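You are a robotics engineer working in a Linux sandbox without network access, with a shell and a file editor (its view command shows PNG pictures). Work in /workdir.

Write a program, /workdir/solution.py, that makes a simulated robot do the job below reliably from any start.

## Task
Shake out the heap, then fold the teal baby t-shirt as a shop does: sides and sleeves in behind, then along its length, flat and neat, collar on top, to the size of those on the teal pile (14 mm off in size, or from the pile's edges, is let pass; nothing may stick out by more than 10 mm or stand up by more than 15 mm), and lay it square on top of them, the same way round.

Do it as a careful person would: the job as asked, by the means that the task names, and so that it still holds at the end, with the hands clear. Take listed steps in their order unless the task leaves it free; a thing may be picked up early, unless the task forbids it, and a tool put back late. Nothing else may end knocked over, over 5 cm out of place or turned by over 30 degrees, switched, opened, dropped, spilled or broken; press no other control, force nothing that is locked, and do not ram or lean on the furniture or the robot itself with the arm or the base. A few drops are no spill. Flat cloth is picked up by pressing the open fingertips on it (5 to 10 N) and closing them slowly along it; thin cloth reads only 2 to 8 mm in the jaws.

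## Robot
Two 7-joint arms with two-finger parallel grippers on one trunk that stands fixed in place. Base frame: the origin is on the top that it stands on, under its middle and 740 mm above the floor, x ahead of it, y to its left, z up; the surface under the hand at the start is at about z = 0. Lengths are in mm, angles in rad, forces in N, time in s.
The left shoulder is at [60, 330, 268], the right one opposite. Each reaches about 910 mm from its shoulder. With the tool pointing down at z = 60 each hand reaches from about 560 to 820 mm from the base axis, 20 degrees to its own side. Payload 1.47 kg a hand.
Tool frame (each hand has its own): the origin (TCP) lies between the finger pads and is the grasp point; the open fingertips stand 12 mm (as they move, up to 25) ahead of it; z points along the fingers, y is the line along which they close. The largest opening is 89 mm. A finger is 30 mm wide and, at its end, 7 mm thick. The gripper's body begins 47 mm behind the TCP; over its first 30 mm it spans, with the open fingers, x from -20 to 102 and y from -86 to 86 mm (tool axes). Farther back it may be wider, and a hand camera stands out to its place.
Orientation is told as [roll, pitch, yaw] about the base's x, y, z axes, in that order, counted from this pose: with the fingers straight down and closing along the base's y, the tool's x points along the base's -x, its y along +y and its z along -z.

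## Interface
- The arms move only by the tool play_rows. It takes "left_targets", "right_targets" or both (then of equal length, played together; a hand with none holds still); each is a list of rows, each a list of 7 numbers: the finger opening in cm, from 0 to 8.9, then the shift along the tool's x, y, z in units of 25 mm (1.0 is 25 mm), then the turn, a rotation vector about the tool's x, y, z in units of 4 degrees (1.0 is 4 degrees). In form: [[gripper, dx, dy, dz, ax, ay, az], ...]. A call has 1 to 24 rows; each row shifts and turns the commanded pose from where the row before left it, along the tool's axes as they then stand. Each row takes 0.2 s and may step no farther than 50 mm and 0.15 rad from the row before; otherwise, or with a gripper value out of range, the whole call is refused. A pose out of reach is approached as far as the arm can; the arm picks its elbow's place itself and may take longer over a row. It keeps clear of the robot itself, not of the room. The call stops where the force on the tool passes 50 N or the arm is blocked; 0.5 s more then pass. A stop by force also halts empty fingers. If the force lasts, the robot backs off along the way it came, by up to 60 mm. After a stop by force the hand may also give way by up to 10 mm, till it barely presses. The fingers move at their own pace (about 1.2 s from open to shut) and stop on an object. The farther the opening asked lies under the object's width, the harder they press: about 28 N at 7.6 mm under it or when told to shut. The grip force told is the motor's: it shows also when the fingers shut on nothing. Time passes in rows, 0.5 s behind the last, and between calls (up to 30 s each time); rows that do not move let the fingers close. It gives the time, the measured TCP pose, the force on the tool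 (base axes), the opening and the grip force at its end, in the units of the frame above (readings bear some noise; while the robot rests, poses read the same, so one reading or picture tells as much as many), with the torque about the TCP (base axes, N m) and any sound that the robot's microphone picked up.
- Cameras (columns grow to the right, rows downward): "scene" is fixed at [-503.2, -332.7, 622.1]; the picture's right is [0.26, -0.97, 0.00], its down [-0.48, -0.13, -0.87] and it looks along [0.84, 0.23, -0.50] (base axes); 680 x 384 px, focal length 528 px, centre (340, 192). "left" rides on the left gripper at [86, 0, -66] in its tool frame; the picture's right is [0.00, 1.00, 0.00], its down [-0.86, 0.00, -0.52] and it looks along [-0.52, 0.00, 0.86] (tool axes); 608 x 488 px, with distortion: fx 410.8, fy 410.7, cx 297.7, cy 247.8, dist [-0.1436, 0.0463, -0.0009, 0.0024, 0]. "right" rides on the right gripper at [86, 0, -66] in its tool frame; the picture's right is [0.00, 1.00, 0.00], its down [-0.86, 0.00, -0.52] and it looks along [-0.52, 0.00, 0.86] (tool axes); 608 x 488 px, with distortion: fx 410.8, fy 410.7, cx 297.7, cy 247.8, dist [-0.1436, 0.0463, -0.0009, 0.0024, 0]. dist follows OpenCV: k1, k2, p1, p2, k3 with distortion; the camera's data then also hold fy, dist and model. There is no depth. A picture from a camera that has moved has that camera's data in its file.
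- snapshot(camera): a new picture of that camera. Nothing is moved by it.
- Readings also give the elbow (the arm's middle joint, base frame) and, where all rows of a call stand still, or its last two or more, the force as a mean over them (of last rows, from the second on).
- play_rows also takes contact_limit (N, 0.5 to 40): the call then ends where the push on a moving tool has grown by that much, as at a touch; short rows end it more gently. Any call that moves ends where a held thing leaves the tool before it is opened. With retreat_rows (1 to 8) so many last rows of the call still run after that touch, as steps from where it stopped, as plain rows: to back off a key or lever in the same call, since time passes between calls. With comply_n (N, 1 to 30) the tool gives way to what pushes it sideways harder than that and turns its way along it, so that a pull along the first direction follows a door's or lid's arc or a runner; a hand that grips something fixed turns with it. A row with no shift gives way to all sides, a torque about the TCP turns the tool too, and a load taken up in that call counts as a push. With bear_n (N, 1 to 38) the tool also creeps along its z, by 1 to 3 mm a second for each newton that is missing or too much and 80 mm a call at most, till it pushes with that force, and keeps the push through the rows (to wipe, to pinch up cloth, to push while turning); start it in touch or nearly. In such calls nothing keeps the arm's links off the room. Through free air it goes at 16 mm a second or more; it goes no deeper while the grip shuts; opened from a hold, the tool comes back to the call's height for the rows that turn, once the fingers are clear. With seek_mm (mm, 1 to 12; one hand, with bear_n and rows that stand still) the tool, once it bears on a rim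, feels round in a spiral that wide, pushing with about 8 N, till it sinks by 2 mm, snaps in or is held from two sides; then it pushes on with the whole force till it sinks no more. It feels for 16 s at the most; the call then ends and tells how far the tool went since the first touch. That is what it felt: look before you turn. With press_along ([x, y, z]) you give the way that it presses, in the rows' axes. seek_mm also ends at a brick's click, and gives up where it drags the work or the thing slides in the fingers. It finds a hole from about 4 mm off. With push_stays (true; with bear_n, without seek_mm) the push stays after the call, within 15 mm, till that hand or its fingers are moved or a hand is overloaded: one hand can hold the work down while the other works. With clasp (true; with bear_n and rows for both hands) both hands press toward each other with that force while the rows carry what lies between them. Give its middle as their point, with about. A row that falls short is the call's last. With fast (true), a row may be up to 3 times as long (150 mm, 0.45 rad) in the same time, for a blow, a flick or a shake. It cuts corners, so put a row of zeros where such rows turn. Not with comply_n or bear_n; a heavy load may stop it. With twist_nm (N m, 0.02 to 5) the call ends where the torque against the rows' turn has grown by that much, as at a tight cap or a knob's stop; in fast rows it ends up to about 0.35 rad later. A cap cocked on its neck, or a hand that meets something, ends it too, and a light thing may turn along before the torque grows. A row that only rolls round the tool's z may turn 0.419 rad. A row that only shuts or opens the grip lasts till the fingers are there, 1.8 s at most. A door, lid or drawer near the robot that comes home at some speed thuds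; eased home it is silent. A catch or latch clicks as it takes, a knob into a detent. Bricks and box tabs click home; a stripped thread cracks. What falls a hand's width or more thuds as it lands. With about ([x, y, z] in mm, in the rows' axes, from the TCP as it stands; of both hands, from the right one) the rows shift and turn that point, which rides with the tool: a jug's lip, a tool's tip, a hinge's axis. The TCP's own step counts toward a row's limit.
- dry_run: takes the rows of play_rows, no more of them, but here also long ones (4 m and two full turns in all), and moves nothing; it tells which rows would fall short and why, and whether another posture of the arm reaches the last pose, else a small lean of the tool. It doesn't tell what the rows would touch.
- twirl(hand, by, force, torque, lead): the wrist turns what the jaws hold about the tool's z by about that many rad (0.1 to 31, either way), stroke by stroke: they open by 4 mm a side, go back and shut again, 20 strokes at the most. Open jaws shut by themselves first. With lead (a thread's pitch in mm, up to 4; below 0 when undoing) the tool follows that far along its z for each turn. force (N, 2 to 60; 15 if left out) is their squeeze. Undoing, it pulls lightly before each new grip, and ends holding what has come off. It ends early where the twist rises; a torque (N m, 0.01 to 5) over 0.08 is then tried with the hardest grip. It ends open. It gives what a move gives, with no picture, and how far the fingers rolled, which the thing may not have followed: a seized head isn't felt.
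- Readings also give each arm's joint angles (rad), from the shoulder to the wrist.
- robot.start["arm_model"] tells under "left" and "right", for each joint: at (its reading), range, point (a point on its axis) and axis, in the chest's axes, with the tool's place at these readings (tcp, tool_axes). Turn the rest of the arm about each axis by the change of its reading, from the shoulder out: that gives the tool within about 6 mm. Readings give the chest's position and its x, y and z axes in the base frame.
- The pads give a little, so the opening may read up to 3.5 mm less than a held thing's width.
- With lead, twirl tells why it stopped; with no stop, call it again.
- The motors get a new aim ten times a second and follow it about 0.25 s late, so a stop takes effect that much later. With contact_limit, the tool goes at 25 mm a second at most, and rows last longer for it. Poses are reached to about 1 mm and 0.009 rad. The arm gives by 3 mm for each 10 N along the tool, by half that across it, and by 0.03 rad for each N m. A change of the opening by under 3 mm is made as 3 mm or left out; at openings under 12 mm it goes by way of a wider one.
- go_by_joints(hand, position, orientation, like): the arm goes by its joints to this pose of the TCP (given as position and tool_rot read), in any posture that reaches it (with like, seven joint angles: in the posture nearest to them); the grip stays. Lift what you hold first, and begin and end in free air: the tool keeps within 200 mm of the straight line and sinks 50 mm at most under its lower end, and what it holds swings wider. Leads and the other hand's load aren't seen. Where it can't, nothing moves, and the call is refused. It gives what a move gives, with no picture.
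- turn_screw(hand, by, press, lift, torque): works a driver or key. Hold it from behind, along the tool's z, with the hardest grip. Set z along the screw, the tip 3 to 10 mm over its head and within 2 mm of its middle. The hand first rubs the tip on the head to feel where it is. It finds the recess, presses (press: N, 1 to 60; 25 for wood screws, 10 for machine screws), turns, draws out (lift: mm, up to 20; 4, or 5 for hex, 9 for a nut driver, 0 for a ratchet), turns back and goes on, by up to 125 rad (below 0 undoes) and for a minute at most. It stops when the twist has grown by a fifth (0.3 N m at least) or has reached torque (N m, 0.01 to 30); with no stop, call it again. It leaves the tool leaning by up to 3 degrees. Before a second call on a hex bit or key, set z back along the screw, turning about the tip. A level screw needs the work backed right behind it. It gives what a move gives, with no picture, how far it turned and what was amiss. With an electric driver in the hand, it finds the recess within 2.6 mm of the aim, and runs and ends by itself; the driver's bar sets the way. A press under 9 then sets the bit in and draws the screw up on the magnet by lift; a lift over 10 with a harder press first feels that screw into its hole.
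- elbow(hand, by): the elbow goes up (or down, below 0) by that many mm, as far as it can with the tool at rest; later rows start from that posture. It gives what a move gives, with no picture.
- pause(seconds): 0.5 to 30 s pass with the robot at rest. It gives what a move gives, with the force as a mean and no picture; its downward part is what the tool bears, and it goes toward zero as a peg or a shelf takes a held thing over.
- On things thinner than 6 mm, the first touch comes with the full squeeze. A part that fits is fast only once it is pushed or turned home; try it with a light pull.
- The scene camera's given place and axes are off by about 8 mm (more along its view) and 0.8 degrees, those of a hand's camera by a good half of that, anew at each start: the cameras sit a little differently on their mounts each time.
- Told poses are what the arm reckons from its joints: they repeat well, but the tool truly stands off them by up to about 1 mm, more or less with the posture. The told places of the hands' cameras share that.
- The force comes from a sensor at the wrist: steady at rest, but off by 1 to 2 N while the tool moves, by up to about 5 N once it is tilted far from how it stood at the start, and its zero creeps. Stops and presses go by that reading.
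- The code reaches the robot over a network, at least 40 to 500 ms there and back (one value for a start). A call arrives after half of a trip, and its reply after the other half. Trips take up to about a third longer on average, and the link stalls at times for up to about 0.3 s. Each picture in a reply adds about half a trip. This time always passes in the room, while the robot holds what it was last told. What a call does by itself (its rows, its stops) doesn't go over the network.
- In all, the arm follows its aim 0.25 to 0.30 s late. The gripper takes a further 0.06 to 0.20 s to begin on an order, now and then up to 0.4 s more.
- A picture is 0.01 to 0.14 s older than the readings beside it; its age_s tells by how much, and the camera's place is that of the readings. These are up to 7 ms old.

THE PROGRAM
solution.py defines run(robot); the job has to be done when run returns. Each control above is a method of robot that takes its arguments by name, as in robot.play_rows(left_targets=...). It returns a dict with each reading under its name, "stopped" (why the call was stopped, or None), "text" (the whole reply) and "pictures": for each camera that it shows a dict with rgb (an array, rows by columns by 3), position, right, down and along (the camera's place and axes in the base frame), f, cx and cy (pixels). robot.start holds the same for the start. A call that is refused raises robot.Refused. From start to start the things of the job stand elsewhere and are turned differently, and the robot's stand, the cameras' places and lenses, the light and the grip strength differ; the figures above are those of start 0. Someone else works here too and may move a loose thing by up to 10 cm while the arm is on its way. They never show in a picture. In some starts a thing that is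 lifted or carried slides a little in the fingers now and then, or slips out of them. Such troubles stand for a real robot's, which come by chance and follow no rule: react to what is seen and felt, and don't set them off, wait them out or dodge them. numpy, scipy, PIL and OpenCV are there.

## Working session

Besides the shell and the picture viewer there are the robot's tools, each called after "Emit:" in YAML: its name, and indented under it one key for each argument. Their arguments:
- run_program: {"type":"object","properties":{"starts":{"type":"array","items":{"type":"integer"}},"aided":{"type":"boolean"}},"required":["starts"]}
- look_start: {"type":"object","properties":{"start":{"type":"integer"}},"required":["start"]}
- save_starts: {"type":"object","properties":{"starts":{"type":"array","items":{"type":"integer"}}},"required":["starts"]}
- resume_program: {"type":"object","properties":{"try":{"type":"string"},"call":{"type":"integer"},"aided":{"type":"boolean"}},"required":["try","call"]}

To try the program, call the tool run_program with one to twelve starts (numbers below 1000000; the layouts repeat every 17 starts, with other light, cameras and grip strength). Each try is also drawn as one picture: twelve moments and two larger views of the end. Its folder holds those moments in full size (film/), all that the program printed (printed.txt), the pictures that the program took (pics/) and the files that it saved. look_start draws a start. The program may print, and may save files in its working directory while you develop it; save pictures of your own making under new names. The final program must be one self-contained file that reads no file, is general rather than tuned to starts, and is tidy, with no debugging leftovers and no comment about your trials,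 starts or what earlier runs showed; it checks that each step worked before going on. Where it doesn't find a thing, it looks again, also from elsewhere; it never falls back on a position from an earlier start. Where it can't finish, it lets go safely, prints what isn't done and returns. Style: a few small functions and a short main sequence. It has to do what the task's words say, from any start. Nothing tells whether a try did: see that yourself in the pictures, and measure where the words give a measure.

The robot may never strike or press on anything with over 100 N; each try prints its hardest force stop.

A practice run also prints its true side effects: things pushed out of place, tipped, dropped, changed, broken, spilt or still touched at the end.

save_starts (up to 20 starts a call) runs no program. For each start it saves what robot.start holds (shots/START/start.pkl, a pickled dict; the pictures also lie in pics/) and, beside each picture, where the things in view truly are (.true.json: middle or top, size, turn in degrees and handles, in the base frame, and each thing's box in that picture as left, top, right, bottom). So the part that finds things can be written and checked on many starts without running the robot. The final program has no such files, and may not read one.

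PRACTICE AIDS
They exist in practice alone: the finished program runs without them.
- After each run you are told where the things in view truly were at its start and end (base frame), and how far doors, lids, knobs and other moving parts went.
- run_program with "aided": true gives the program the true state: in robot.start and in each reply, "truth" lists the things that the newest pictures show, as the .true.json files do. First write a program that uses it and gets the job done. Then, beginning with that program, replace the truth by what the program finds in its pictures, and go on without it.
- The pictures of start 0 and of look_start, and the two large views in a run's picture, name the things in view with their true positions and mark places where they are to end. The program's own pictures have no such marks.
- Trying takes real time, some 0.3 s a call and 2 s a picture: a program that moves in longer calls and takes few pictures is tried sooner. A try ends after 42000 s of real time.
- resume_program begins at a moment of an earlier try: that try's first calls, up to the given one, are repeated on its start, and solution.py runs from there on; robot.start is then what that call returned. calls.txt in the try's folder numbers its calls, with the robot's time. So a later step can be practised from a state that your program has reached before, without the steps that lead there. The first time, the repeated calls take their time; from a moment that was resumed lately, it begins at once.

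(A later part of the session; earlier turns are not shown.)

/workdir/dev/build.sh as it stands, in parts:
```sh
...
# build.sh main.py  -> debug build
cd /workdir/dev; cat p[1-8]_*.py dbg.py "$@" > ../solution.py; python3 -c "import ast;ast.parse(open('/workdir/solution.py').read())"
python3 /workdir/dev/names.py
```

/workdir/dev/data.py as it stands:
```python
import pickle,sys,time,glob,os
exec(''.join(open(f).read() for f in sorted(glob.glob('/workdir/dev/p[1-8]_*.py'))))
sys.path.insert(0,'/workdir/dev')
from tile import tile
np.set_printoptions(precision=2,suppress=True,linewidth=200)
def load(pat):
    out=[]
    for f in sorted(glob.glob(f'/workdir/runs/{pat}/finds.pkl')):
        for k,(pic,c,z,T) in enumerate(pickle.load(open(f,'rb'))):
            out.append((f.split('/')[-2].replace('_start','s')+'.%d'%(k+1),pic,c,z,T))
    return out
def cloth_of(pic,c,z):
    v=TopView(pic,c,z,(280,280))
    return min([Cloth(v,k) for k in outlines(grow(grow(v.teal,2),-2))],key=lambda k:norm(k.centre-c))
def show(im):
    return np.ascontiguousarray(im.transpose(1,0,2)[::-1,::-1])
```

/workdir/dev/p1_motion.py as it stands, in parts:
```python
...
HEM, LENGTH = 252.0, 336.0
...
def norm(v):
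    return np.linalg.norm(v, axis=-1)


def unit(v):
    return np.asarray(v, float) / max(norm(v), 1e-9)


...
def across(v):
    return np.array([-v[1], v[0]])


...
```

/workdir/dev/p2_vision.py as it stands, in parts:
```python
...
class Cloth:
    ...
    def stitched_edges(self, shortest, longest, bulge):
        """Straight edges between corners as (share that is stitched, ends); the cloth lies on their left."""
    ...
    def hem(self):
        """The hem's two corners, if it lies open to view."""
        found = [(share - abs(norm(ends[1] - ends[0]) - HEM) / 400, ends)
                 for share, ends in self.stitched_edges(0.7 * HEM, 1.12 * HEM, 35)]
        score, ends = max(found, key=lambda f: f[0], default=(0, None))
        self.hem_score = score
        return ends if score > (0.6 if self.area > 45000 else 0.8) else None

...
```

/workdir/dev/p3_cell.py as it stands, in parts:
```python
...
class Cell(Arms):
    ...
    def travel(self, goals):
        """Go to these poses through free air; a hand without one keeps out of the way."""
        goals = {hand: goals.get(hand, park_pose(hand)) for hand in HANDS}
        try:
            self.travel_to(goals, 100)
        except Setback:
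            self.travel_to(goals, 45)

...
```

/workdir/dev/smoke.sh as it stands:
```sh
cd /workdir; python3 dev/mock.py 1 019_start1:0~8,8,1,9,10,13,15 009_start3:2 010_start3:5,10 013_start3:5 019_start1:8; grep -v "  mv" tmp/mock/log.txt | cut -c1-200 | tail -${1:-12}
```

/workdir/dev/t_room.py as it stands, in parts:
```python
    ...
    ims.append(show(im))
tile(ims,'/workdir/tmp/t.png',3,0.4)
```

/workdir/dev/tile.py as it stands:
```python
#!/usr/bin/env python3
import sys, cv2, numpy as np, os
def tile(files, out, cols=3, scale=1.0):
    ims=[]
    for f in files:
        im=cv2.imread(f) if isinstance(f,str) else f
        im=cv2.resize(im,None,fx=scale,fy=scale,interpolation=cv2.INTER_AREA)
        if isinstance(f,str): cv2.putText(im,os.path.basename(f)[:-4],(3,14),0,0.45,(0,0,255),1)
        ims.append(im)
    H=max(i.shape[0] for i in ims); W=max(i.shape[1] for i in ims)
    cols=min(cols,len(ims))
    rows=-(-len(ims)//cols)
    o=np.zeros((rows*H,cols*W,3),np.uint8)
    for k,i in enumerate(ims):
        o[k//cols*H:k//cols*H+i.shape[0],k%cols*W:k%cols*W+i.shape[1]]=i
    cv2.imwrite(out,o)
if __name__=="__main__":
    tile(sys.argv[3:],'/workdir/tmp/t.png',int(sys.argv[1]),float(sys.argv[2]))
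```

Emit:
run_program:
  starts: [0,1,3,4,5,6,7,8,9,10,11,12]
  aided: true

```text
start 0: the program ran to its end; ended at 190 s after 68 calls; force stops 0; side effects: none; picture: runs/021_start0/film.png
truly, at the start (base frame, mm): teal baby t-shirt middle [133.0, -106.0, 32.0], its own corners (two of the hem, then the upper outer ends) [[86.0, -141.0, 2.0], [119.0, -129.0, 2.0], [216.0, -157.0, 5.0], [98.0, -33.0, 6.0]], the middle of its top edge [217.0, -61.0, 8.0], 23% lying open; box leaflet middle [537.0, 180.0, 133.0], turned -90.0 degrees; purple washcloth middle [469.0, -359.0, 28.0], its own corners [[479.0, -351.0, 11.0], [563.0, -323.0, 19.0], [568.0, -302.0, 27.0], [359.0, -298.0, 27.0]], 25% lying open; small wicker basket middle [463.0, -350.0, 35.0], turned -90.0 degrees; folded baby t-shirt middle [245.0, -573.0, 30.0], turned -99.0 degrees; filler leaflet middle [537.0, -670.0, 133.0], turned -90.0 degrees; folded baby t-shirt middle [253.0, -578.0, 10.0], turned -101.0 degrees
truly, at the end (base frame, mm): teal baby t-shirt middle [254.0, 5.0, 5.0], its own corners (two of the hem, then the upper outer ends) [[90.0, -120.0, 2.0], [86.0, 115.0, 5.0], [335.0, 146.0, 1.0], [310.0, -131.0, 7.0]], the middle of its top edge [412.0, 4.0, 2.0], 92% lying open; small wicker basket middle [463.0, -350.0, 35.0], turned -90.0 degrees; purple washcloth middle [469.0, -359.0, 28.0], its own corners [[479.0, -351.0, 11.0], [563.0, -323.0, 19.0], [568.0, -302.0, 27.0], [359.0, -298.0, 27.0]], 25% lying open; folded baby t-shirt middle [245.0, -573.0, 30.0], turned -99.0 degrees; folded baby t-shirt middle [253.0, -578.0, 10.0], turned -101.0 degrees; box leaflet middle [537.0, 180.0, 133.0], turned -90.0 degrees
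SETBACK the left hand fell short by 229 mm
t 190.3 real 1454

start 1: the program ran to its end; ended at 229 s after 83 calls; force stops 0; side effects: none; picture: runs/021_start1/film.png
truly, at the start (base frame, mm): teal baby t-shirt middle [133.0, -106.0, 32.0], its own corners (two of the hem, then the upper outer ends) [[86.0, -141.0, 2.0], [119.0, -129.0, 2.0], [216.0, -157.0, 5.0], [98.0, -33.0, 6.0]], the middle of its top edge [217.0, -61.0, 8.0], 23% lying open; purple washcloth middle [469.0, -359.0, 28.0], its own corners [[479.0, -351.0, 11.0], [563.0, -323.0, 19.0], [568.0, -302.0, 27.0], [359.0, -298.0, 27.0]], 25% lying open; small wicker basket middle [463.0, -350.0, 35.0], turned -90.0 degrees; box leaflet middle [537.0, 180.0, 133.0], turned -90.0 degrees; filler leaflet middle [537.0, -670.0, 133.0], turned -90.0 degrees; folded baby t-shirt middle [184.0, -528.0, 30.0], turned -63.0 degrees; folded baby t-shirt middle [189.0, -517.0, 10.0], turned -66.0 degrees
truly, at the end (base frame, mm): teal baby t-shirt middle [302.0, 19.0, 8.0], its own corners (two of the hem, then the upper outer ends) [[240.0, 52.0, 9.0], [381.0, 155.0, 29.0], [147.0, 129.0, 7.0], [400.0, -181.0, 11.0]], the middle of its top edge [216.0, -77.0, 2.0], 66% lying open; box leaflet middle [537.0, 180.0, 133.0], turned -90.0 degrees; small wicker basket middle [463.0, -350.0, 35.0], turned -90.0 degrees; purple washcloth middle [469.0, -359.0, 28.0], its own corners [[479.0, -351.0, 11.0], [563.0, -323.0, 19.0], [568.0, -302.0, 27.0], [359.0, -298.0, 27.0]], 25% lying open; folded baby t-shirt middle [189.0, -517.0, 10.0], turned -66.0 degrees; folded baby t-shirt middle [184.0, -528.0, 30.0], turned -63.0 degrees
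SETBACK the shirt would not spread out flat
t 228.6 real 1943

start 3: the program ran to its end; ended at 202 s after 83 calls; force stops 0; side effects: none; picture: runs/021_start3/film.png
truly, at the start (base frame, mm): teal baby t-shirt middle [133.0, -106.0, 32.0], its own corners (two of the hem, then the upper outer ends) [[86.0, -142.0, 2.0], [119.0, -129.0, 2.0], [216.0, -157.0, 5.0], [98.0, -33.0, 6.0]], the middle of its top edge [217.0, -61.0, 8.0], 23% lying open; purple washcloth middle [469.0, -359.0, 28.0], its own corners [[479.0, -351.0, 11.0], [563.0, -323.0, 19.0], [568.0, -302.0, 27.0], [359.0, -298.0, 27.0]], 25% lying open; small wicker basket middle [463.0, -350.0, 35.0], turned -90.0 degrees; filler leaflet middle [537.0, -670.0, 133.0], turned -90.0 degrees; box leaflet middle [537.0, 180.0, 133.0], turned -90.0 degrees; folded baby t-shirt middle [178.0, -530.0, 30.0], turned -107.0 degrees; folded baby t-shirt middle [186.0, -537.0, 10.0], turned -109.0 degrees
truly, at the end (base frame, mm): teal baby t-shirt middle [291.0, 16.0, 6.0], its own corners (two of the hem, then the upper outer ends) [[234.0, 50.0, 11.0], [391.0, 171.0, 2.0], [121.0, 115.0, 4.0], [392.0, -171.0, 8.0]], the middle of its top edge [195.0, -90.0, 2.0], 70% lying open; box leaflet middle [537.0, 180.0, 133.0], turned -90.0 degrees; small wicker basket middle [463.0, -350.0, 35.0], turned -90.0 degrees; purple washcloth middle [469.0, -359.0, 28.0], its own corners [[479.0, -351.0, 11.0], [563.0, -323.0, 19.0], [568.0, -302.0, 27.0], [359.0, -298.0, 27.0]], 25% lying open; folded baby t-shirt middle [186.0, -537.0, 10.0], turned -109.0 degrees; folded baby t-shirt middle [178.0, -530.0, 30.0], turned -107.0 degrees
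SETBACK the shirt would not spread out flat
t 201.6 real 1639

start 4: the program ran to its end; ended at 203 s after 76 calls; force stops 0; side effects: none; picture: runs/021_start4/film.png
truly, at the start (base frame, mm): teal baby t-shirt middle [133.0, -106.0, 32.0], its own corners (two of the hem, then the upper outer ends) [[86.0, -141.0, 2.0], [119.0, -129.0, 2.0], [216.0, -157.0, 5.0], [98.0, -33.0, 6.0]], the middle of its top edge [217.0, -61.0, 8.0], 23% lying open; box leaflet middle [537.0, 180.0, 133.0], turned -90.0 degrees; filler leaflet middle [537.0, -670.0, 133.0], turned -90.0 degrees; folded baby t-shirt middle [218.0, -594.0, 30.0], turned -111.0 degrees; folded baby t-shirt middle [226.0, -598.0, 10.0], turned -113.0 degrees; purple washcloth middle [469.0, -359.0, 28.0], its own corners [[479.0, -351.0, 11.0], [563.0, -323.0, 19.0], [568.0, -302.0, 27.0], [359.0, -298.0, 27.0]], 25% lying open; small wicker basket middle [463.0, -350.0, 35.0], turned -90.0 degrees
truly, at the end (base frame, mm): teal baby t-shirt middle [259.0, 4.0, 12.0], its own corners (two of the hem, then the upper outer ends) [[104.0, 18.0, 5.0], [103.0, 12.0, 2.0], [280.0, -7.0, 1.0], [381.0, 18.0, 33.0]], the middle of its top edge [384.0, 38.0, 9.0], 64% lying open; small wicker basket middle [463.0, -350.0, 35.0], turned -90.0 degrees; purple washcloth middle [469.0, -359.0, 28.0], its own corners [[479.0, -351.0, 11.0], [563.0, -323.0, 19.0], [568.0, -302.0, 27.0], [359.0, -298.0, 27.0]], 25% lying open; folded baby t-shirt middle [218.0, -594.0, 30.0], turned -111.0 degrees; folded baby t-shirt middle [226.0, -598.0, 10.0], turned -113.0 degrees; box leaflet middle [537.0, 180.0, 133.0], turned -90.0 degrees
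SETBACK the left hand fell short by 193 mm
t 203.3 real 1639

start 5: the program ran to its end; ended at 234 s after 84 calls; force stops 0; side effects: none; picture: runs/021_start5/film.png
truly, at the start (base frame, mm): teal baby t-shirt middle [133.0, -106.0, 32.0], its own corners (two of the hem, then the upper outer ends) [[86.0, -141.0, 2.0], [119.0, -129.0, 2.0], [216.0, -157.0, 5.0], [98.0, -33.0, 6.0]], the middle of its top edge [217.0, -61.0, 8.0], 23% lying open; filler leaflet middle [537.0, -670.0, 133.0], turned -90.0 degrees; folded baby t-shirt middle [179.0, -545.0, 30.0], turned -118.0 degrees; purple washcloth middle [469.0, -359.0, 28.0], its own corners [[479.0, -351.0, 11.0], [563.0, -323.0, 19.0], [568.0, -302.0, 27.0], [359.0, -298.0, 27.0]], 25% lying open; small wicker basket middle [463.0, -350.0, 35.0], turned -90.0 degrees; folded baby t-shirt middle [187.0, -547.0, 10.0], turned -120.0 degrees; box leaflet middle [537.0, 180.0, 133.0], turned -90.0 degrees
truly, at the end (base frame, mm): teal baby t-shirt middle [227.0, -35.0, 6.0], its own corners (two of the hem, then the upper outer ends) [[435.0, -105.0, 7.0], [313.0, 82.0, 10.0], [94.0, 122.0, 11.0], [234.0, -179.0, 2.0]], the middle of its top edge [84.0, -83.0, 2.0], 83% lying open; box leaflet middle [537.0, 180.0, 133.0], turned -90.0 degrees
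SETBACK the shirt would not spread out flat
t 234.3 real 1955

start 6: the program ran to its end; ended at 183 s after 68 calls; force stops 0; side effects: none; picture: runs/021_start6/film.png
truly, at the start (base frame, mm): teal baby t-shirt middle [133.0, -106.0, 32.0], its own corners (two of the hem, then the upper outer ends) [[86.0, -142.0, 2.0], [119.0, -129.0, 2.0], [216.0, -157.0, 5.0], [98.0, -33.0, 6.0]], the middle of its top edge [217.0, -61.0, 8.0], 23% lying open; folded baby t-shirt middle [202.0, -480.0, 30.0], turned -96.0 degrees; purple washcloth middle [469.0, -359.0, 28.0], its own corners [[479.0, -351.0, 11.0], [563.0, -323.0, 19.0], [568.0, -302.0, 27.0], [359.0, -298.0, 27.0]], 25% lying open; small wicker basket middle [463.0, -350.0, 35.0], turned -90.0 degrees; folded baby t-shirt middle [210.0, -483.0, 10.0], turned -99.0 degrees; box leaflet middle [537.0, 180.0, 133.0], turned -90.0 degrees; filler leaflet middle [537.0, -670.0, 133.0], turned -90.0 degrees
truly, at the end (base frame, mm): teal baby t-shirt middle [252.0, 5.0, 5.0], its own corners (two of the hem, then the upper outer ends) [[87.0, -123.0, 2.0], [84.0, 117.0, 14.0], [306.0, 135.0, 1.0], [328.0, -138.0, 5.0]], the middle of its top edge [411.0, 9.0, 2.0], 93% lying open; folded baby t-shirt middle [202.0, -480.0, 30.0], turned -96.0 degrees; folded baby t-shirt middle [210.0, -483.0, 10.0], turned -99.0 degrees; small wicker basket middle [463.0, -350.0, 35.0], turned -90.0 degrees; purple washcloth middle [469.0, -359.0, 28.0], its own corners [[479.0, -351.0, 11.0], [563.0, -323.0, 19.0], [568.0, -302.0, 27.0], [359.0, -298.0, 27.0]], 25% lying open; box leaflet middle [537.0, 180.0, 133.0], turned -90.0 degrees
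SETBACK the left hand fell short by 167 mm
t 183.0 real 1514

start 7: the program ran to its end; ended at 228 s after 84 calls; force stops 0; side effects: none; picture: runs/021_start7/film.png
truly, at the start (base frame, mm): teal baby t-shirt middle [133.0, -106.0, 32.0], its own corners (two of the hem, then the upper outer ends) [[86.0, -141.0, 2.0], [119.0, -129.0, 2.0], [216.0, -157.0, 5.0], [98.0, -33.0, 6.0]], the middle of its top edge [217.0, -61.0, 8.0], 23% lying open; filler leaflet middle [537.0, -670.0, 133.0], turned -90.0 degrees; purple washcloth middle [469.0, -359.0, 28.0], its own corners [[479.0, -351.0, 11.0], [563.0, -323.0, 19.0], [568.0, -302.0, 27.0], [359.0, -298.0, 27.0]], 25% lying open; small wicker basket middle [463.0, -350.0, 35.0], turned -90.0 degrees; box leaflet middle [537.0, 180.0, 133.0], turned -90.0 degrees; folded baby t-shirt middle [167.0, -495.0, 30.0], turned -109.0 degrees; folded baby t-shirt middle [175.0, -500.0, 10.0], turned -112.0 degrees
truly, at the end (base frame, mm): teal baby t-shirt middle [254.0, 0.0, 6.0], its own corners (two of the hem, then the upper outer ends) [[87.0, 128.0, 3.0], [85.0, -117.0, 10.0], [323.0, -151.0, 1.0], [308.0, 135.0, 1.0]], the middle of its top edge [411.0, 4.0, 5.0], 91% lying open; folded baby t-shirt middle [167.0, -495.0, 30.0], turned -109.0 degrees; folded baby t-shirt middle [175.0, -500.0, 10.0], turned -112.0 degrees; box leaflet middle [537.0, 180.0, 133.0], turned -90.0 degrees
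SETBACK the shirt would not spread out flat
t 227.6 real 1940

start 8: the program ran to its end; ended at 247 s after 83 calls; force stops 0; side effects: none; picture: runs/021_start8/film.png
truly, at the start (base frame, mm): teal baby t-shirt middle [133.0, -106.0, 32.0], its own corners (two of the hem, then the upper outer ends) [[86.0, -142.0, 2.0], [119.0, -129.0, 2.0], [216.0, -157.0, 5.0], [98.0, -33.0, 6.0]], the middle of its top edge [217.0, -61.0, 8.0], 23% lying open; box leaflet middle [537.0, 180.0, 133.0], turned -90.0 degrees; purple washcloth middle [469.0, -359.0, 28.0], its own corners [[479.0, -351.0, 11.0], [563.0, -323.0, 19.0], [568.0, -302.0, 27.0], [359.0, -298.0, 27.0]], 25% lying open; small wicker basket middle [463.0, -350.0, 35.0], turned -90.0 degrees; folded baby t-shirt middle [191.0, -510.0, 30.0], turned -64.0 degrees; filler leaflet middle [537.0, -670.0, 133.0], turned -90.0 degrees; folded baby t-shirt middle [196.0, -498.0, 10.0], turned -67.0 degrees
truly, at the end (base frame, mm): teal baby t-shirt middle [252.0, -4.0, 12.0], its own corners (two of the hem, then the upper outer ends) [[80.0, 12.0, 2.0], [103.0, 13.0, 4.0], [381.0, 10.0, 31.0], [272.0, 14.0, 1.0]], the middle of its top edge [397.0, -57.0, 21.0], 58% lying open; folded baby t-shirt middle [196.0, -498.0, 10.0], turned -67.0 degrees; folded baby t-shirt middle [191.0, -510.0, 30.0], turned -64.0 degrees; box leaflet middle [537.0, 180.0, 133.0], turned -90.0 degrees
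SETBACK the shirt would not spread out flat
t 247.4 real 2163

start 9: the program ran to its end; ended at 132 s after 57 calls; force stops 0; side effects: none; picture: runs/021_start9/film.png
truly, at the start (base frame, mm): teal baby t-shirt middle [133.0, -106.0, 32.0], its own corners (two of the hem, then the upper outer ends) [[86.0, -142.0, 2.0], [119.0, -129.0, 2.0], [216.0, -157.0, 5.0], [98.0, -33.0, 6.0]], the middle of its top edge [217.0, -61.0, 8.0], 23% lying open; box leaflet middle [537.0, 180.0, 133.0], turned -90.0 degrees; filler leaflet middle [537.0, -670.0, 133.0], turned -90.0 degrees; folded baby t-shirt middle [222.0, -595.0, 30.0], turned -64.0 degrees; purple washcloth middle [469.0, -359.0, 28.0], its own corners [[479.0, -351.0, 11.0], [563.0, -323.0, 19.0], [568.0, -302.0, 27.0], [359.0, -298.0, 27.0]], 25% lying open; small wicker basket middle [463.0, -350.0, 35.0], turned -90.0 degrees; folded baby t-shirt middle [227.0, -583.0, 10.0], turned -67.0 degrees
truly, at the end (base frame, mm): teal baby t-shirt middle [250.0, 2.0, 5.0], its own corners (two of the hem, then the upper outer ends) [[78.0, -112.0, 4.0], [80.0, 119.0, 3.0], [318.0, 143.0, 1.0], [322.0, -142.0, 1.0]], the middle of its top edge [407.0, 4.0, 2.0], 94% lying open; small wicker basket middle [463.0, -350.0, 35.0], turned -90.0 degrees; purple washcloth middle [469.0, -359.0, 28.0], its own corners [[479.0, -351.0, 11.0], [563.0, -323.0, 19.0], [568.0, -302.0, 27.0], [359.0, -298.0, 27.0]], 25% lying open; folded baby t-shirt middle [222.0, -595.0, 30.0], turned -64.0 degrees; folded baby t-shirt middle [227.0, -583.0, 10.0], turned -67.0 degrees; box leaflet middle [537.0, 180.0, 133.0], turned -90.0 degrees
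SETBACK the left hand fell short by 201 mm
t 132.4 real 1132

start 10: the program ran to its end; ended at 240 s after 82 calls; force stops 0; side effects: none; picture: runs/021_start10/film.png
truly, at the start (base frame, mm): teal baby t-shirt middle [133.0, -106.0, 32.0], its own corners (two of the hem, then the upper outer ends) [[86.0, -142.0, 2.0], [119.0, -129.0, 2.0], [216.0, -157.0, 5.0], [98.0, -33.0, 6.0]], the middle of its top edge [217.0, -61.0, 8.0], 23% lying open; filler leaflet middle [537.0, -670.0, 133.0], turned -90.0 degrees; box leaflet middle [537.0, 180.0, 133.0], turned -90.0 degrees; folded baby t-shirt middle [182.0, -533.0, 30.0], turned -94.0 degrees; folded baby t-shirt middle [191.0, -534.0, 10.0], turned -97.0 degrees; purple washcloth middle [469.0, -359.0, 28.0], its own corners [[479.0, -351.0, 11.0], [563.0, -323.0, 19.0], [568.0, -302.0, 27.0], [359.0, -298.0, 27.0]], 25% lying open; small wicker basket middle [463.0, -350.0, 35.0], turned -90.0 degrees
truly, at the end (base frame, mm): teal baby t-shirt middle [291.0, 2.0, 7.0], its own corners (two of the hem, then the upper outer ends) [[224.0, -18.0, 18.0], [376.0, -181.0, 5.0], [136.0, -116.0, 9.0], [382.0, 185.0, 5.0]], the middle of its top edge [195.0, 94.0, 2.0], 68% lying open; box leaflet middle [537.0, 180.0, 133.0], turned -90.0 degrees; small wicker basket middle [463.0, -350.0, 35.0], turned -90.0 degrees; purple washcloth middle [469.0, -359.0, 28.0], its own corners [[479.0, -351.0, 11.0], [563.0, -323.0, 19.0], [568.0, -302.0, 27.0], [359.0, -298.0, 27.0]], 25% lying open; folded baby t-shirt middle [191.0, -534.0, 10.0], turned -97.0 degrees; folded baby t-shirt middle [182.0, -533.0, 30.0], turned -94.0 degrees
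SETBACK the shirt would not spread out flat
t 239.8 real 2184

start 11: the program ran to its end; ended at 138 s after 58 calls; force stops 0; side effects: none; picture: runs/021_start11/film.png
truly, at the start (base frame, mm): teal baby t-shirt middle [133.0, -106.0, 32.0], its own corners (two of the hem, then the upper outer ends) [[86.0, -141.0, 2.0], [119.0, -129.0, 2.0], [216.0, -157.0, 5.0], [98.0, -33.0, 6.0]], the middle of its top edge [217.0, -61.0, 8.0], 23% lying open; box leaflet middle [537.0, 180.0, 133.0], turned -90.0 degrees; filler leaflet middle [537.0, -670.0, 133.0], turned -90.0 degrees; purple washcloth middle [469.0, -359.0, 28.0], its own corners [[479.0, -351.0, 11.0], [563.0, -323.0, 19.0], [568.0, -302.0, 27.0], [359.0, -298.0, 27.0]], 25% lying open; small wicker basket middle [463.0, -350.0, 35.0], turned -90.0 degrees; folded baby t-shirt middle [227.0, -591.0, 30.0], turned -102.0 degrees; folded baby t-shirt middle [235.0, -597.0, 10.0], turned -105.0 degrees
truly, at the end (base frame, mm): teal baby t-shirt middle [255.0, 0.0, 4.0], its own corners (two of the hem, then the upper outer ends) [[83.0, -129.0, 2.0], [87.0, 122.0, 9.0], [314.0, 131.0, 1.0], [313.0, -146.0, 8.0]], the middle of its top edge [413.0, 2.0, 2.0], 94% lying open; small wicker basket middle [463.0, -350.0, 35.0], turned -90.0 degrees; purple washcloth middle [469.0, -359.0, 28.0], its own corners [[479.0, -351.0, 11.0], [563.0, -323.0, 19.0], [568.0, -302.0, 27.0], [359.0, -298.0, 27.0]], 25% lying open; box leaflet middle [537.0, 180.0, 133.0], turned -90.0 degrees
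SETBACK the left hand fell short by 198 mm
t 137.8 real 1108

start 12: the program ran to its end; ended at 105 s after 48 calls; force stops 0; side effects: none; picture: runs/021_start12/film.png
truly, at the start (base frame, mm): teal baby t-shirt middle [133.0, -106.0, 32.0], its own corners (two of the hem, then the upper outer ends) [[86.0, -142.0, 2.0], [119.0, -129.0, 2.0], [216.0, -157.0, 5.0], [98.0, -33.0, 6.0]], the middle of its top edge [217.0, -61.0, 8.0], 23% lying open; box leaflet middle [537.0, 180.0, 133.0], turned -90.0 degrees; purple washcloth middle [469.0, -359.0, 28.0], its own corners [[479.0, -351.0, 11.0], [563.0, -323.0, 19.0], [568.0, -302.0, 27.0], [359.0, -298.0, 27.0]], 25% lying open; folded baby t-shirt middle [193.0, -559.0, 30.0], turned -98.0 degrees; filler leaflet middle [537.0, -670.0, 133.0], turned -90.0 degrees; small wicker basket middle [463.0, -350.0, 35.0], turned -90.0 degrees; folded baby t-shirt middle [201.0, -564.0, 10.0], turned -101.0 degrees
truly, at the end (base frame, mm): teal baby t-shirt middle [254.0, 7.0, 5.0], its own corners (two of the hem, then the upper outer ends) [[89.0, -126.0, 2.0], [82.0, 121.0, 6.0], [326.0, 148.0, 1.0], [321.0, -169.0, 7.0]], the middle of its top edge [411.0, 12.0, 2.0], 95% lying open; small wicker basket middle [463.0, -350.0, 35.0], turned -90.0 degrees; folded baby t-shirt middle [193.0, -559.0, 30.0], turned -98.0 degrees; purple washcloth middle [469.0, -359.0, 28.0], its own corners [[479.0, -351.0, 11.0], [563.0, -323.0, 19.0], [568.0, -302.0, 27.0], [359.0, -298.0, 27.0]], 25% lying open; box leaflet middle [537.0, 180.0, 133.0], turned -90.0 degrees
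SETBACK the left hand fell short by 207 mm
t 105.1 real 818
```

```bash
cd /workdir; for s in 0 4 12; do grep -B3 -A3 "SETBACK" runs/021_start$s/log.txt | cut -c1-1100 | tail -9; echo; done; for s in 0 1 3 4 5 6 7 8 9 10 11 12; do echo -n "$s: "; grep -E "^WAY|^FLAT|^pile" runs/021_start$s/log.txt | sed 's/WAY //' | tr '\n' ' ' | cut -c1-200; echo; done
```

```text
left_ft_force: [-0.5, 0.2, -0.3]
--
right joints allow a turn about the tool's z of: [0.349, -1.745]
chest posit
  mv t=188.8 real=1453 l cmd[198, 0, 429, 180, 20, 89] got[116, 88, 198] yaw-136 w56.8 F[0, 0, 0] r cmd[260, -460, 340, 180, 0, 89] got[131, -178, 183] yaw136 w56.8 F[0, 0, -1] stopped in row 3 (right hand): the arm was blocked (arm near the robot's body); the commanded pose is now the measured one
  SETBACK the left hand fell short by 229 mm time_s: 190.3
left_position: [126.6, 78.0, 225.7]
left_tool_rot: [-0.004, 0.101, -2.47]
left_ft_force: [-0.7, -0.3, -0.1]

left_ft_force: [-0.5, -0.1, -0.2]
--
stops so far: 1
stopped in row 3 (right hand):
  mv t=202.3 real=1638 l cmd[196, 0, 429, 180, 20, 89] got[136, 83, 211] yaw112 w56.0 F[0, 0, 0] r cmd[260, -460, 340, 180, 0, 89] got[150, -194, 192] yaw112 w57.3 F[0, 0, 0] stopped in row 3 (right hand): the arm was blocked (arm near the robot's body); the commanded pose is now the measured one
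  SETBACK the left hand fell short by 193 mm time_s: 203.3
left_position: [147.7, 67.5, 253.8]
left_tool_rot: [0.002, 0.13, 2.194]
left_ft_force: [-0.2, 0.0, 0.1]

left_ft_force: [-0.4, -0.1, -0.4]
--
right joints allow a turn about the tool's z of: [0.524, -4.363]
chest pos
  mv t=103.6 real=817 l cmd[198, 0, 429, 180, 20, 89] got[124, 78, 220] yaw-125 w56.8 F[0, 0, 0] r cmd[260, -460, 340, 180, 0, 89] got[141, -201, 197] yaw125 w56.8 F[0, 0, 0] stopped in row 3 (right hand): the arm was blocked (arm near the robot's body); the commanded pose is now the measured one
  SETBACK the left hand fell short by 207 mm time_s: 105.1
left_position: [132.8, 69.3, 244.9]
left_tool_rot: [0.0, 0.122, -2.3]
left_ft_force: [-0.4, 0.0, 0.0]

0: pile [ 245.66089997 -573.37122647] -8.851528570021523 [175.57045315 161.33785574] 36.73130578076257 tip tips hem shoulders hem 

1: pile [ 182.64997481 -528.85244011] 26.478346262680517 [176.48528054 162.09965921] 34.23218048143883 tip tips tips tips tip tips tips 

3: pile [ 177.72826592 -529.51180933] -16.66539523252147 [176.89315537 161.9230741 ] 35.56088187610749 tip tips hem tip tips tips tips 

4: pile [ 215.51068239 -592.52518984] -20.82082555503781 [175.24545304 161.61424092] 36.46921146296512 tip tips tips hem tips hem 

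5: pile [ 178.04258787 -543.30812122] -27.92868122704887 [176.55985867 162.18429653] 35.10828730419229 tip tips tips tips tip tips hem 

6: pile [ 202.05866351 -479.94697778] -6.509610731728403 [175.6902674  161.66344483] 35.790847068996186 tip tips hem shoulders hem 

7: pile [ 165.39354513 -492.84436958] -19.386204305798874 [175.53249867 161.11256463] 35.40549817576789 tip tips tips tips tip tips hem 

8: pile [ 189.59892226 -510.44770093] 25.596972133195514 [176.75468876 162.02580812] 34.075959239299664 tip tips tips tips tip tips hem 

9: pile [ 220.69730511 -595.9353472 ] 25.369364581301927 [177.46093203 163.1989463 ] 34.10612171611115 tip tips tips hem 

10: pile [ 182.48999967 -534.37646718] -4.324011074919537 [176.81724699 161.71793663] 34.97390159542476 tip tips tips tips tip tips tips 

11: pile [ 227.02072342 -590.13902546] -12.369919095974012 [174.96035378 161.77074807] 35.657173784526435 tip tips tips hem 

12: pile [ 192.87543081 -559.0897075 ] -8.577668356461796 [176.15055001 161.72589328] 35.14617526311076 tip tips hem 
```

```bash
cd /workdir; cat > dev/sheet.py <<'E'
import sys,glob,os,cv2,numpy as np
sys.path.insert(0,'/workdir/dev'); from tile import tile
run,first,last,scale=sys.argv[1],int(sys.argv[2]),int(sys.argv[3]),float(sys.argv[4])
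starts=sys.argv[5:] or sorted((d.split('start')[1] for d in glob.glob(f'/workdir/runs/{run}_start*')),key=int)
ims=[]
for s in starts:
    fs=sorted(glob.glob(f'/workdir/runs/{run}_start{s}/o*.png'))
    fs=fs[first:] if first<0 else fs[first-1:last]
    n=-first if first<0 else last-first+1
    for k in range(n):
        im=cv2.imread(fs[k]) if k<len(fs) else np.zeros((520,520,3),np.uint8)
        if im.shape[:2]!=(520,520): im=cv2.resize(im,(520,417))
        else: im=im[50:467]
        im=cv2.resize(im,None,fx=scale,fy=scale,interpolation=cv2.INTER_AREA)
        if k<len(fs): cv2.putText(im,f's{s} '+os.path.basename(fs[k])[:-4],(3,12),0,0.42,(0,0,255),1)
        ims.append(im)
tile(ims,'/workdir/tmp/t.png',int(os.environ.get('COLS',n)),1)
E
python3 dev/sheet.py 021 4 10 0.42
```

```text
(no output)
```

View /workdir/tmp/t.png

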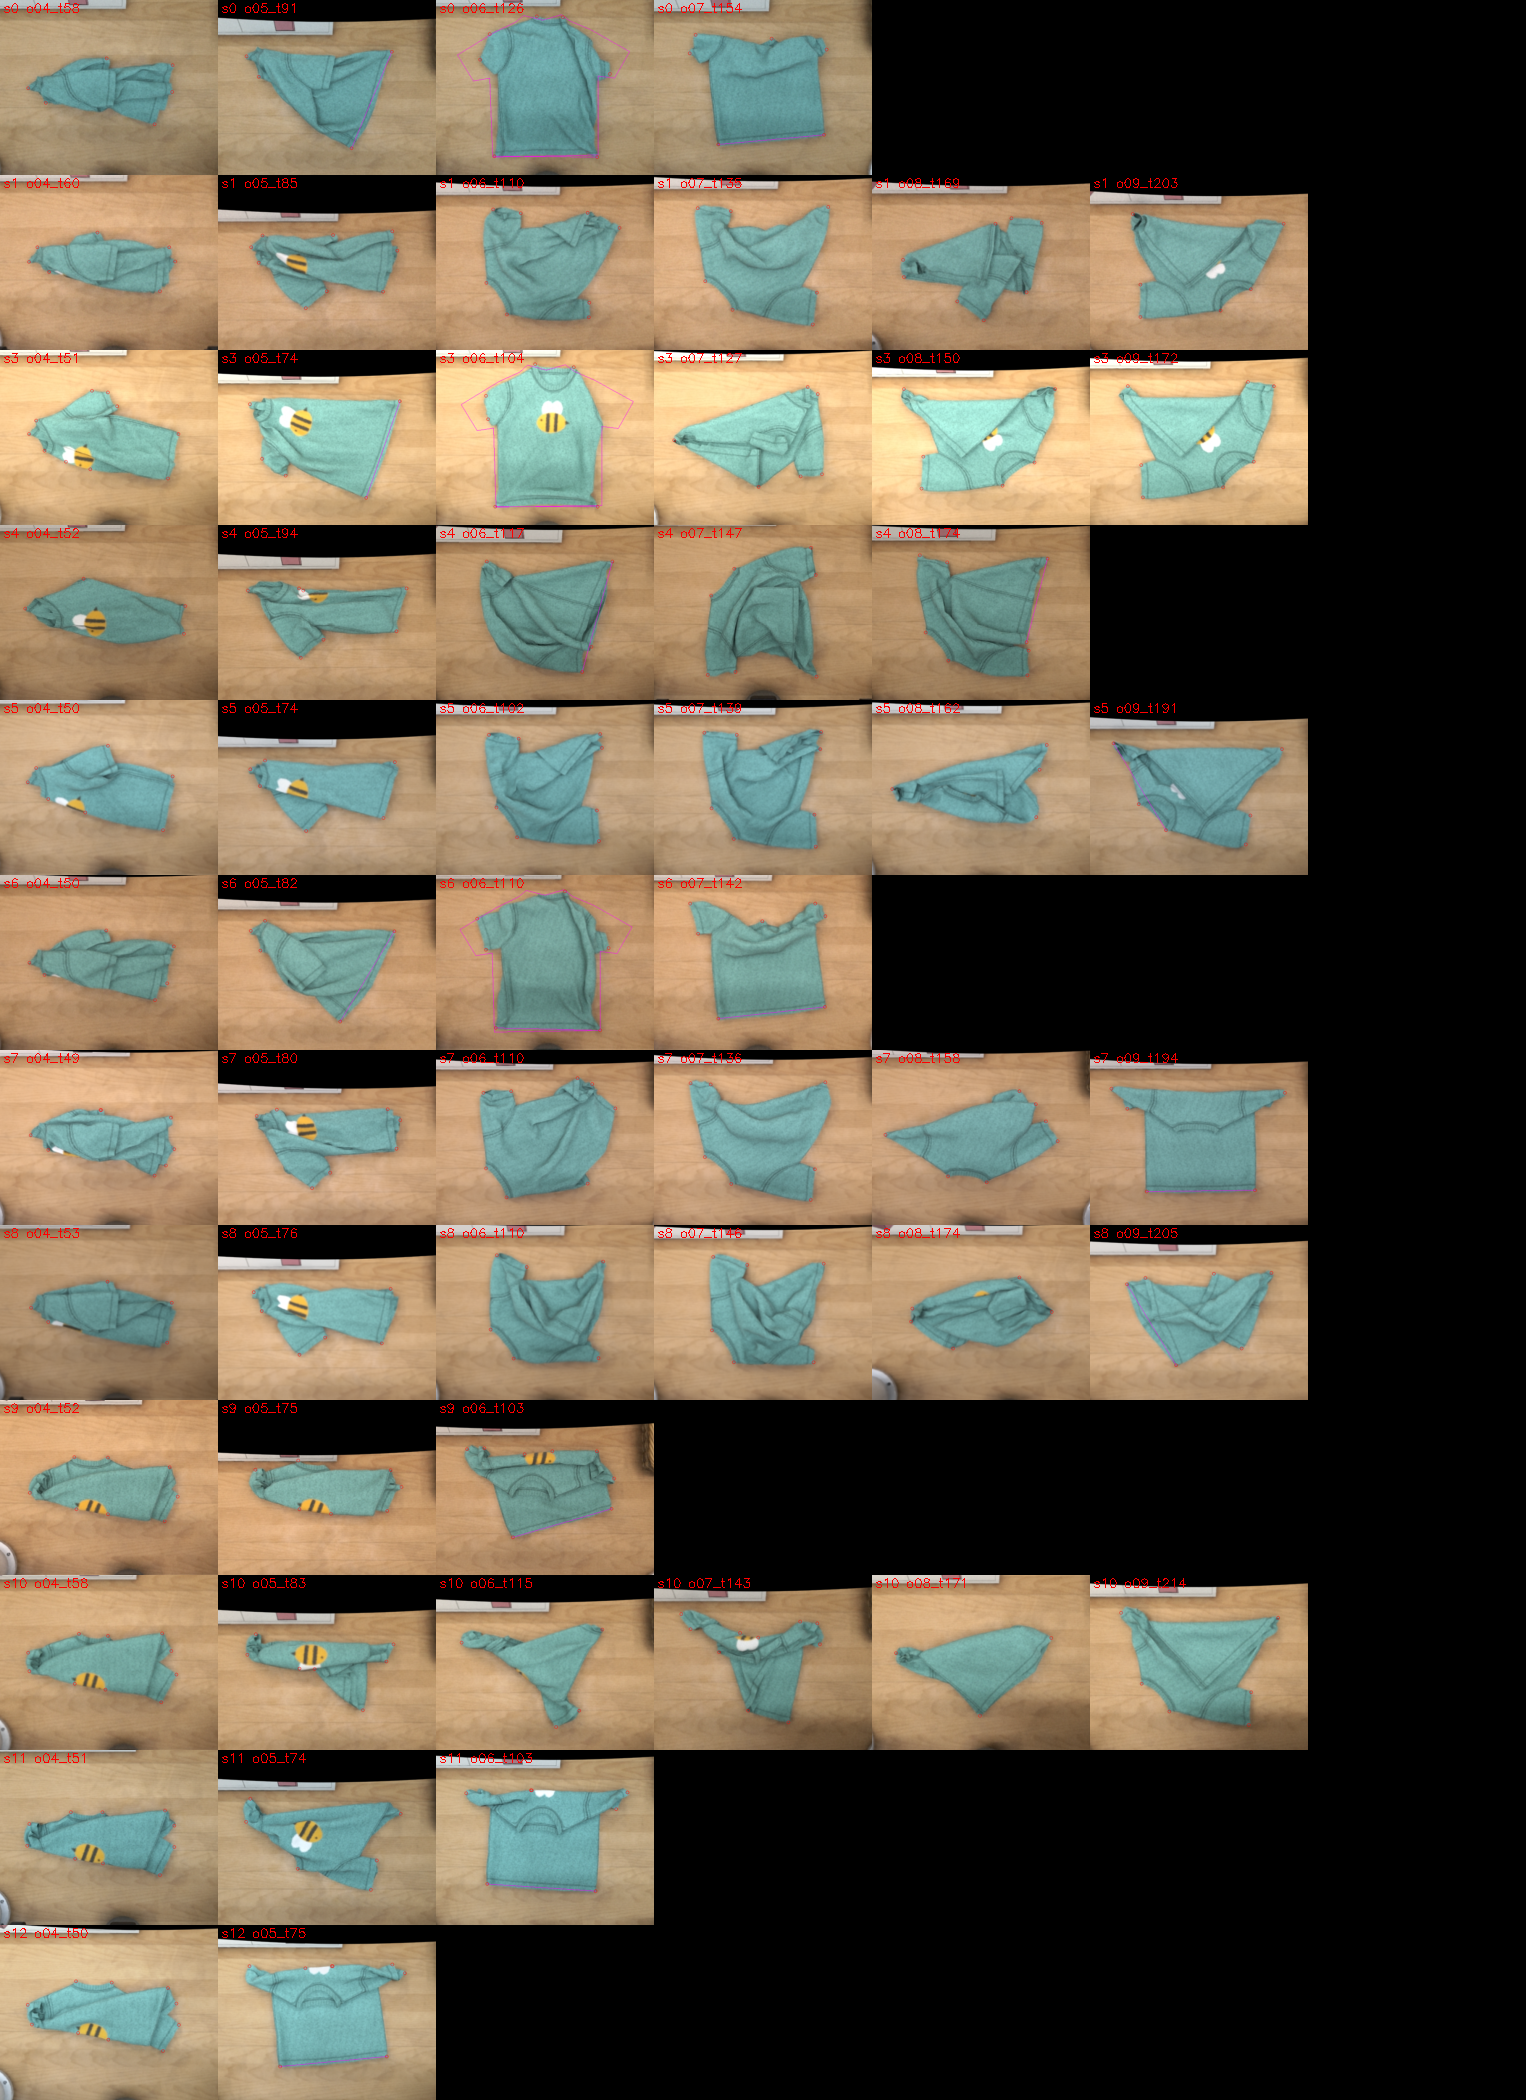

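```bash
cd /workdir
cat > /tmp/a.py <<'E'
exec(open('/workdir/dev/data.py').read())
for name,pic,cen,z,T in load('02[1]_*')+load('019_*')+load('018_*'):
    if not T or z>3: continue
    cl=cloth_of(pic,cen,z); h=np.array(T['own_corners'])[:2,:2]
    for share,e in cl.stitched_edges(0.7*HEM,1.12*HEM,35):
        sc=share-abs(norm(e[1]-e[0])-HEM)/400
        true=min(norm(e-h).max(),norm(e[::-1]-h).max())<30
        if sc>0.55 or true:
            loc=cl.outline; i,j=[np.argmin(norm(loc-p)) for p in e]; pl=(i+np.arange((j-i)%len(loc)+1))%len(loc); b=(loc[pl]-e[0])@across(unit(e[1]-e[0]))
            print('TRUE ' if true else 'false',name,cl.area,'share %.2f len %.0f bulge %.0f %.0f'%(share,norm(e[1]-e[0]),b.min(),b.max()))
E
python3 /tmp/a.py | sort
```

```text
TRUE  018s0.11 60581 share 1.00 len 253 bulge -5 1
TRUE  018s0.12 89728 share 0.85 len 249 bulge -11 0
TRUE  018s0.14 56451 share 0.88 len 235 bulge -7 2
TRUE  018s0.4 77877 share 0.91 len 194 bulge -1 22
TRUE  018s0.5 86218 share 1.00 len 232 bulge -2 4
TRUE  018s0.6 84497 share 1.00 len 227 bulge -4 3
TRUE  018s3.8 47212 share 0.78 len 227 bulge -2 13
TRUE  018s4.8 54617 share 1.00 len 238 bulge -8 1
TRUE  019s0.6 73691 share 1.00 len 252 bulge -3 2
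TRUE  019s0.7 76155 share 0.76 len 243 bulge -5 5
TRUE  019s1.6 69664 share 0.94 len 250 bulge -4 4
TRUE  019s1.7 81855 share 0.92 len 252 bulge -5 0
TRUE  019s1.8 82868 share 0.00 len 253 bulge -4 4
TRUE  019s6.8 58119 share 0.12 len 234 bulge -3 8
TRUE  019s7.8 48004 share 0.86 len 233 bulge -23 0
TRUE  021s0.5 46644 share 0.92 len 250 bulge -14 1
TRUE  021s0.6 77117 share 0.81 len 244 bulge -3 6
TRUE  021s0.7 66463 share 1.00 len 252 bulge -3 0
TRUE  021s10.8 40746 share 0.79 len 250 bulge -25 0
TRUE  021s11.6 64587 share 1.00 len 259 bulge -5 0
TRUE  021s12.5 62954 share 1.00 len 256 bulge -7 0
TRUE  021s3.5 59046 share 1.00 len 244 bulge -8 0
TRUE  021s3.6 75985 share 1.00 len 244 bulge -2 6
TRUE  021s6.5 45027 share 1.00 len 249 bulge -20 0
TRUE  021s6.6 75333 share 0.88 len 250 bulge -4 1
TRUE  021s6.7 63441 share 1.00 len 254 bulge -6 0
TRUE  021s7.9 68721 share 1.00 len 258 bulge -4 0
TRUE  021s9.6 47963 share 0.99 len 245 bulge -5 0
false 018s0.13 33203 share 0.90 len 193 bulge -23 0
false 018s0.8 59972 share 0.76 len 208 bulge -30 17
false 018s1.2 38673 share 0.60 len 245 bulge -21 5
false 018s1.5 40782 share 0.67 len 230 bulge -18 11
false 018s1.5 40782 share 0.67 len 232 bulge -18 10
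false 018s1.5 40782 share 0.67 len 234 bulge -18 10
false 018s3.3 32292 share 0.72 len 186 bulge -20 0
false 018s4.7 40164 share 0.64 len 218 bulge -34 4
false 019s1.6 69664 share 1.00 len 184 bulge -4 4
false 019s6.7 42410 share 0.95 len 211 bulge -10 0
false 021s10.7 36334 share 0.75 len 279 bulge -6 34
false 021s4.5 37887 share 0.67 len 247 bulge -3 6
false 021s4.6 61558 share 0.78 len 272 bulge -8 10
false 021s4.6 61558 share 0.79 len 209 bulge -6 8
false 021s4.8 63370 share 0.82 len 224 bulge -0 28
false 021s4.8 63370 share 0.86 len 282 bulge -1 35
false 021s4.8 63370 share 0.94 len 206 bulge -0 12
false 021s5.9 60151 share 0.62 len 244 bulge -24 9
false 021s7.4 32857 share 0.80 len 178 bulge -22 0
false 021s8.4 34477 share 0.80 len 192 bulge -22 0
false 021s8.6 53131 share 0.65 len 231 bulge -6 28
false 021s8.9 47618 share 0.93 len 226 bulge -20 0
```

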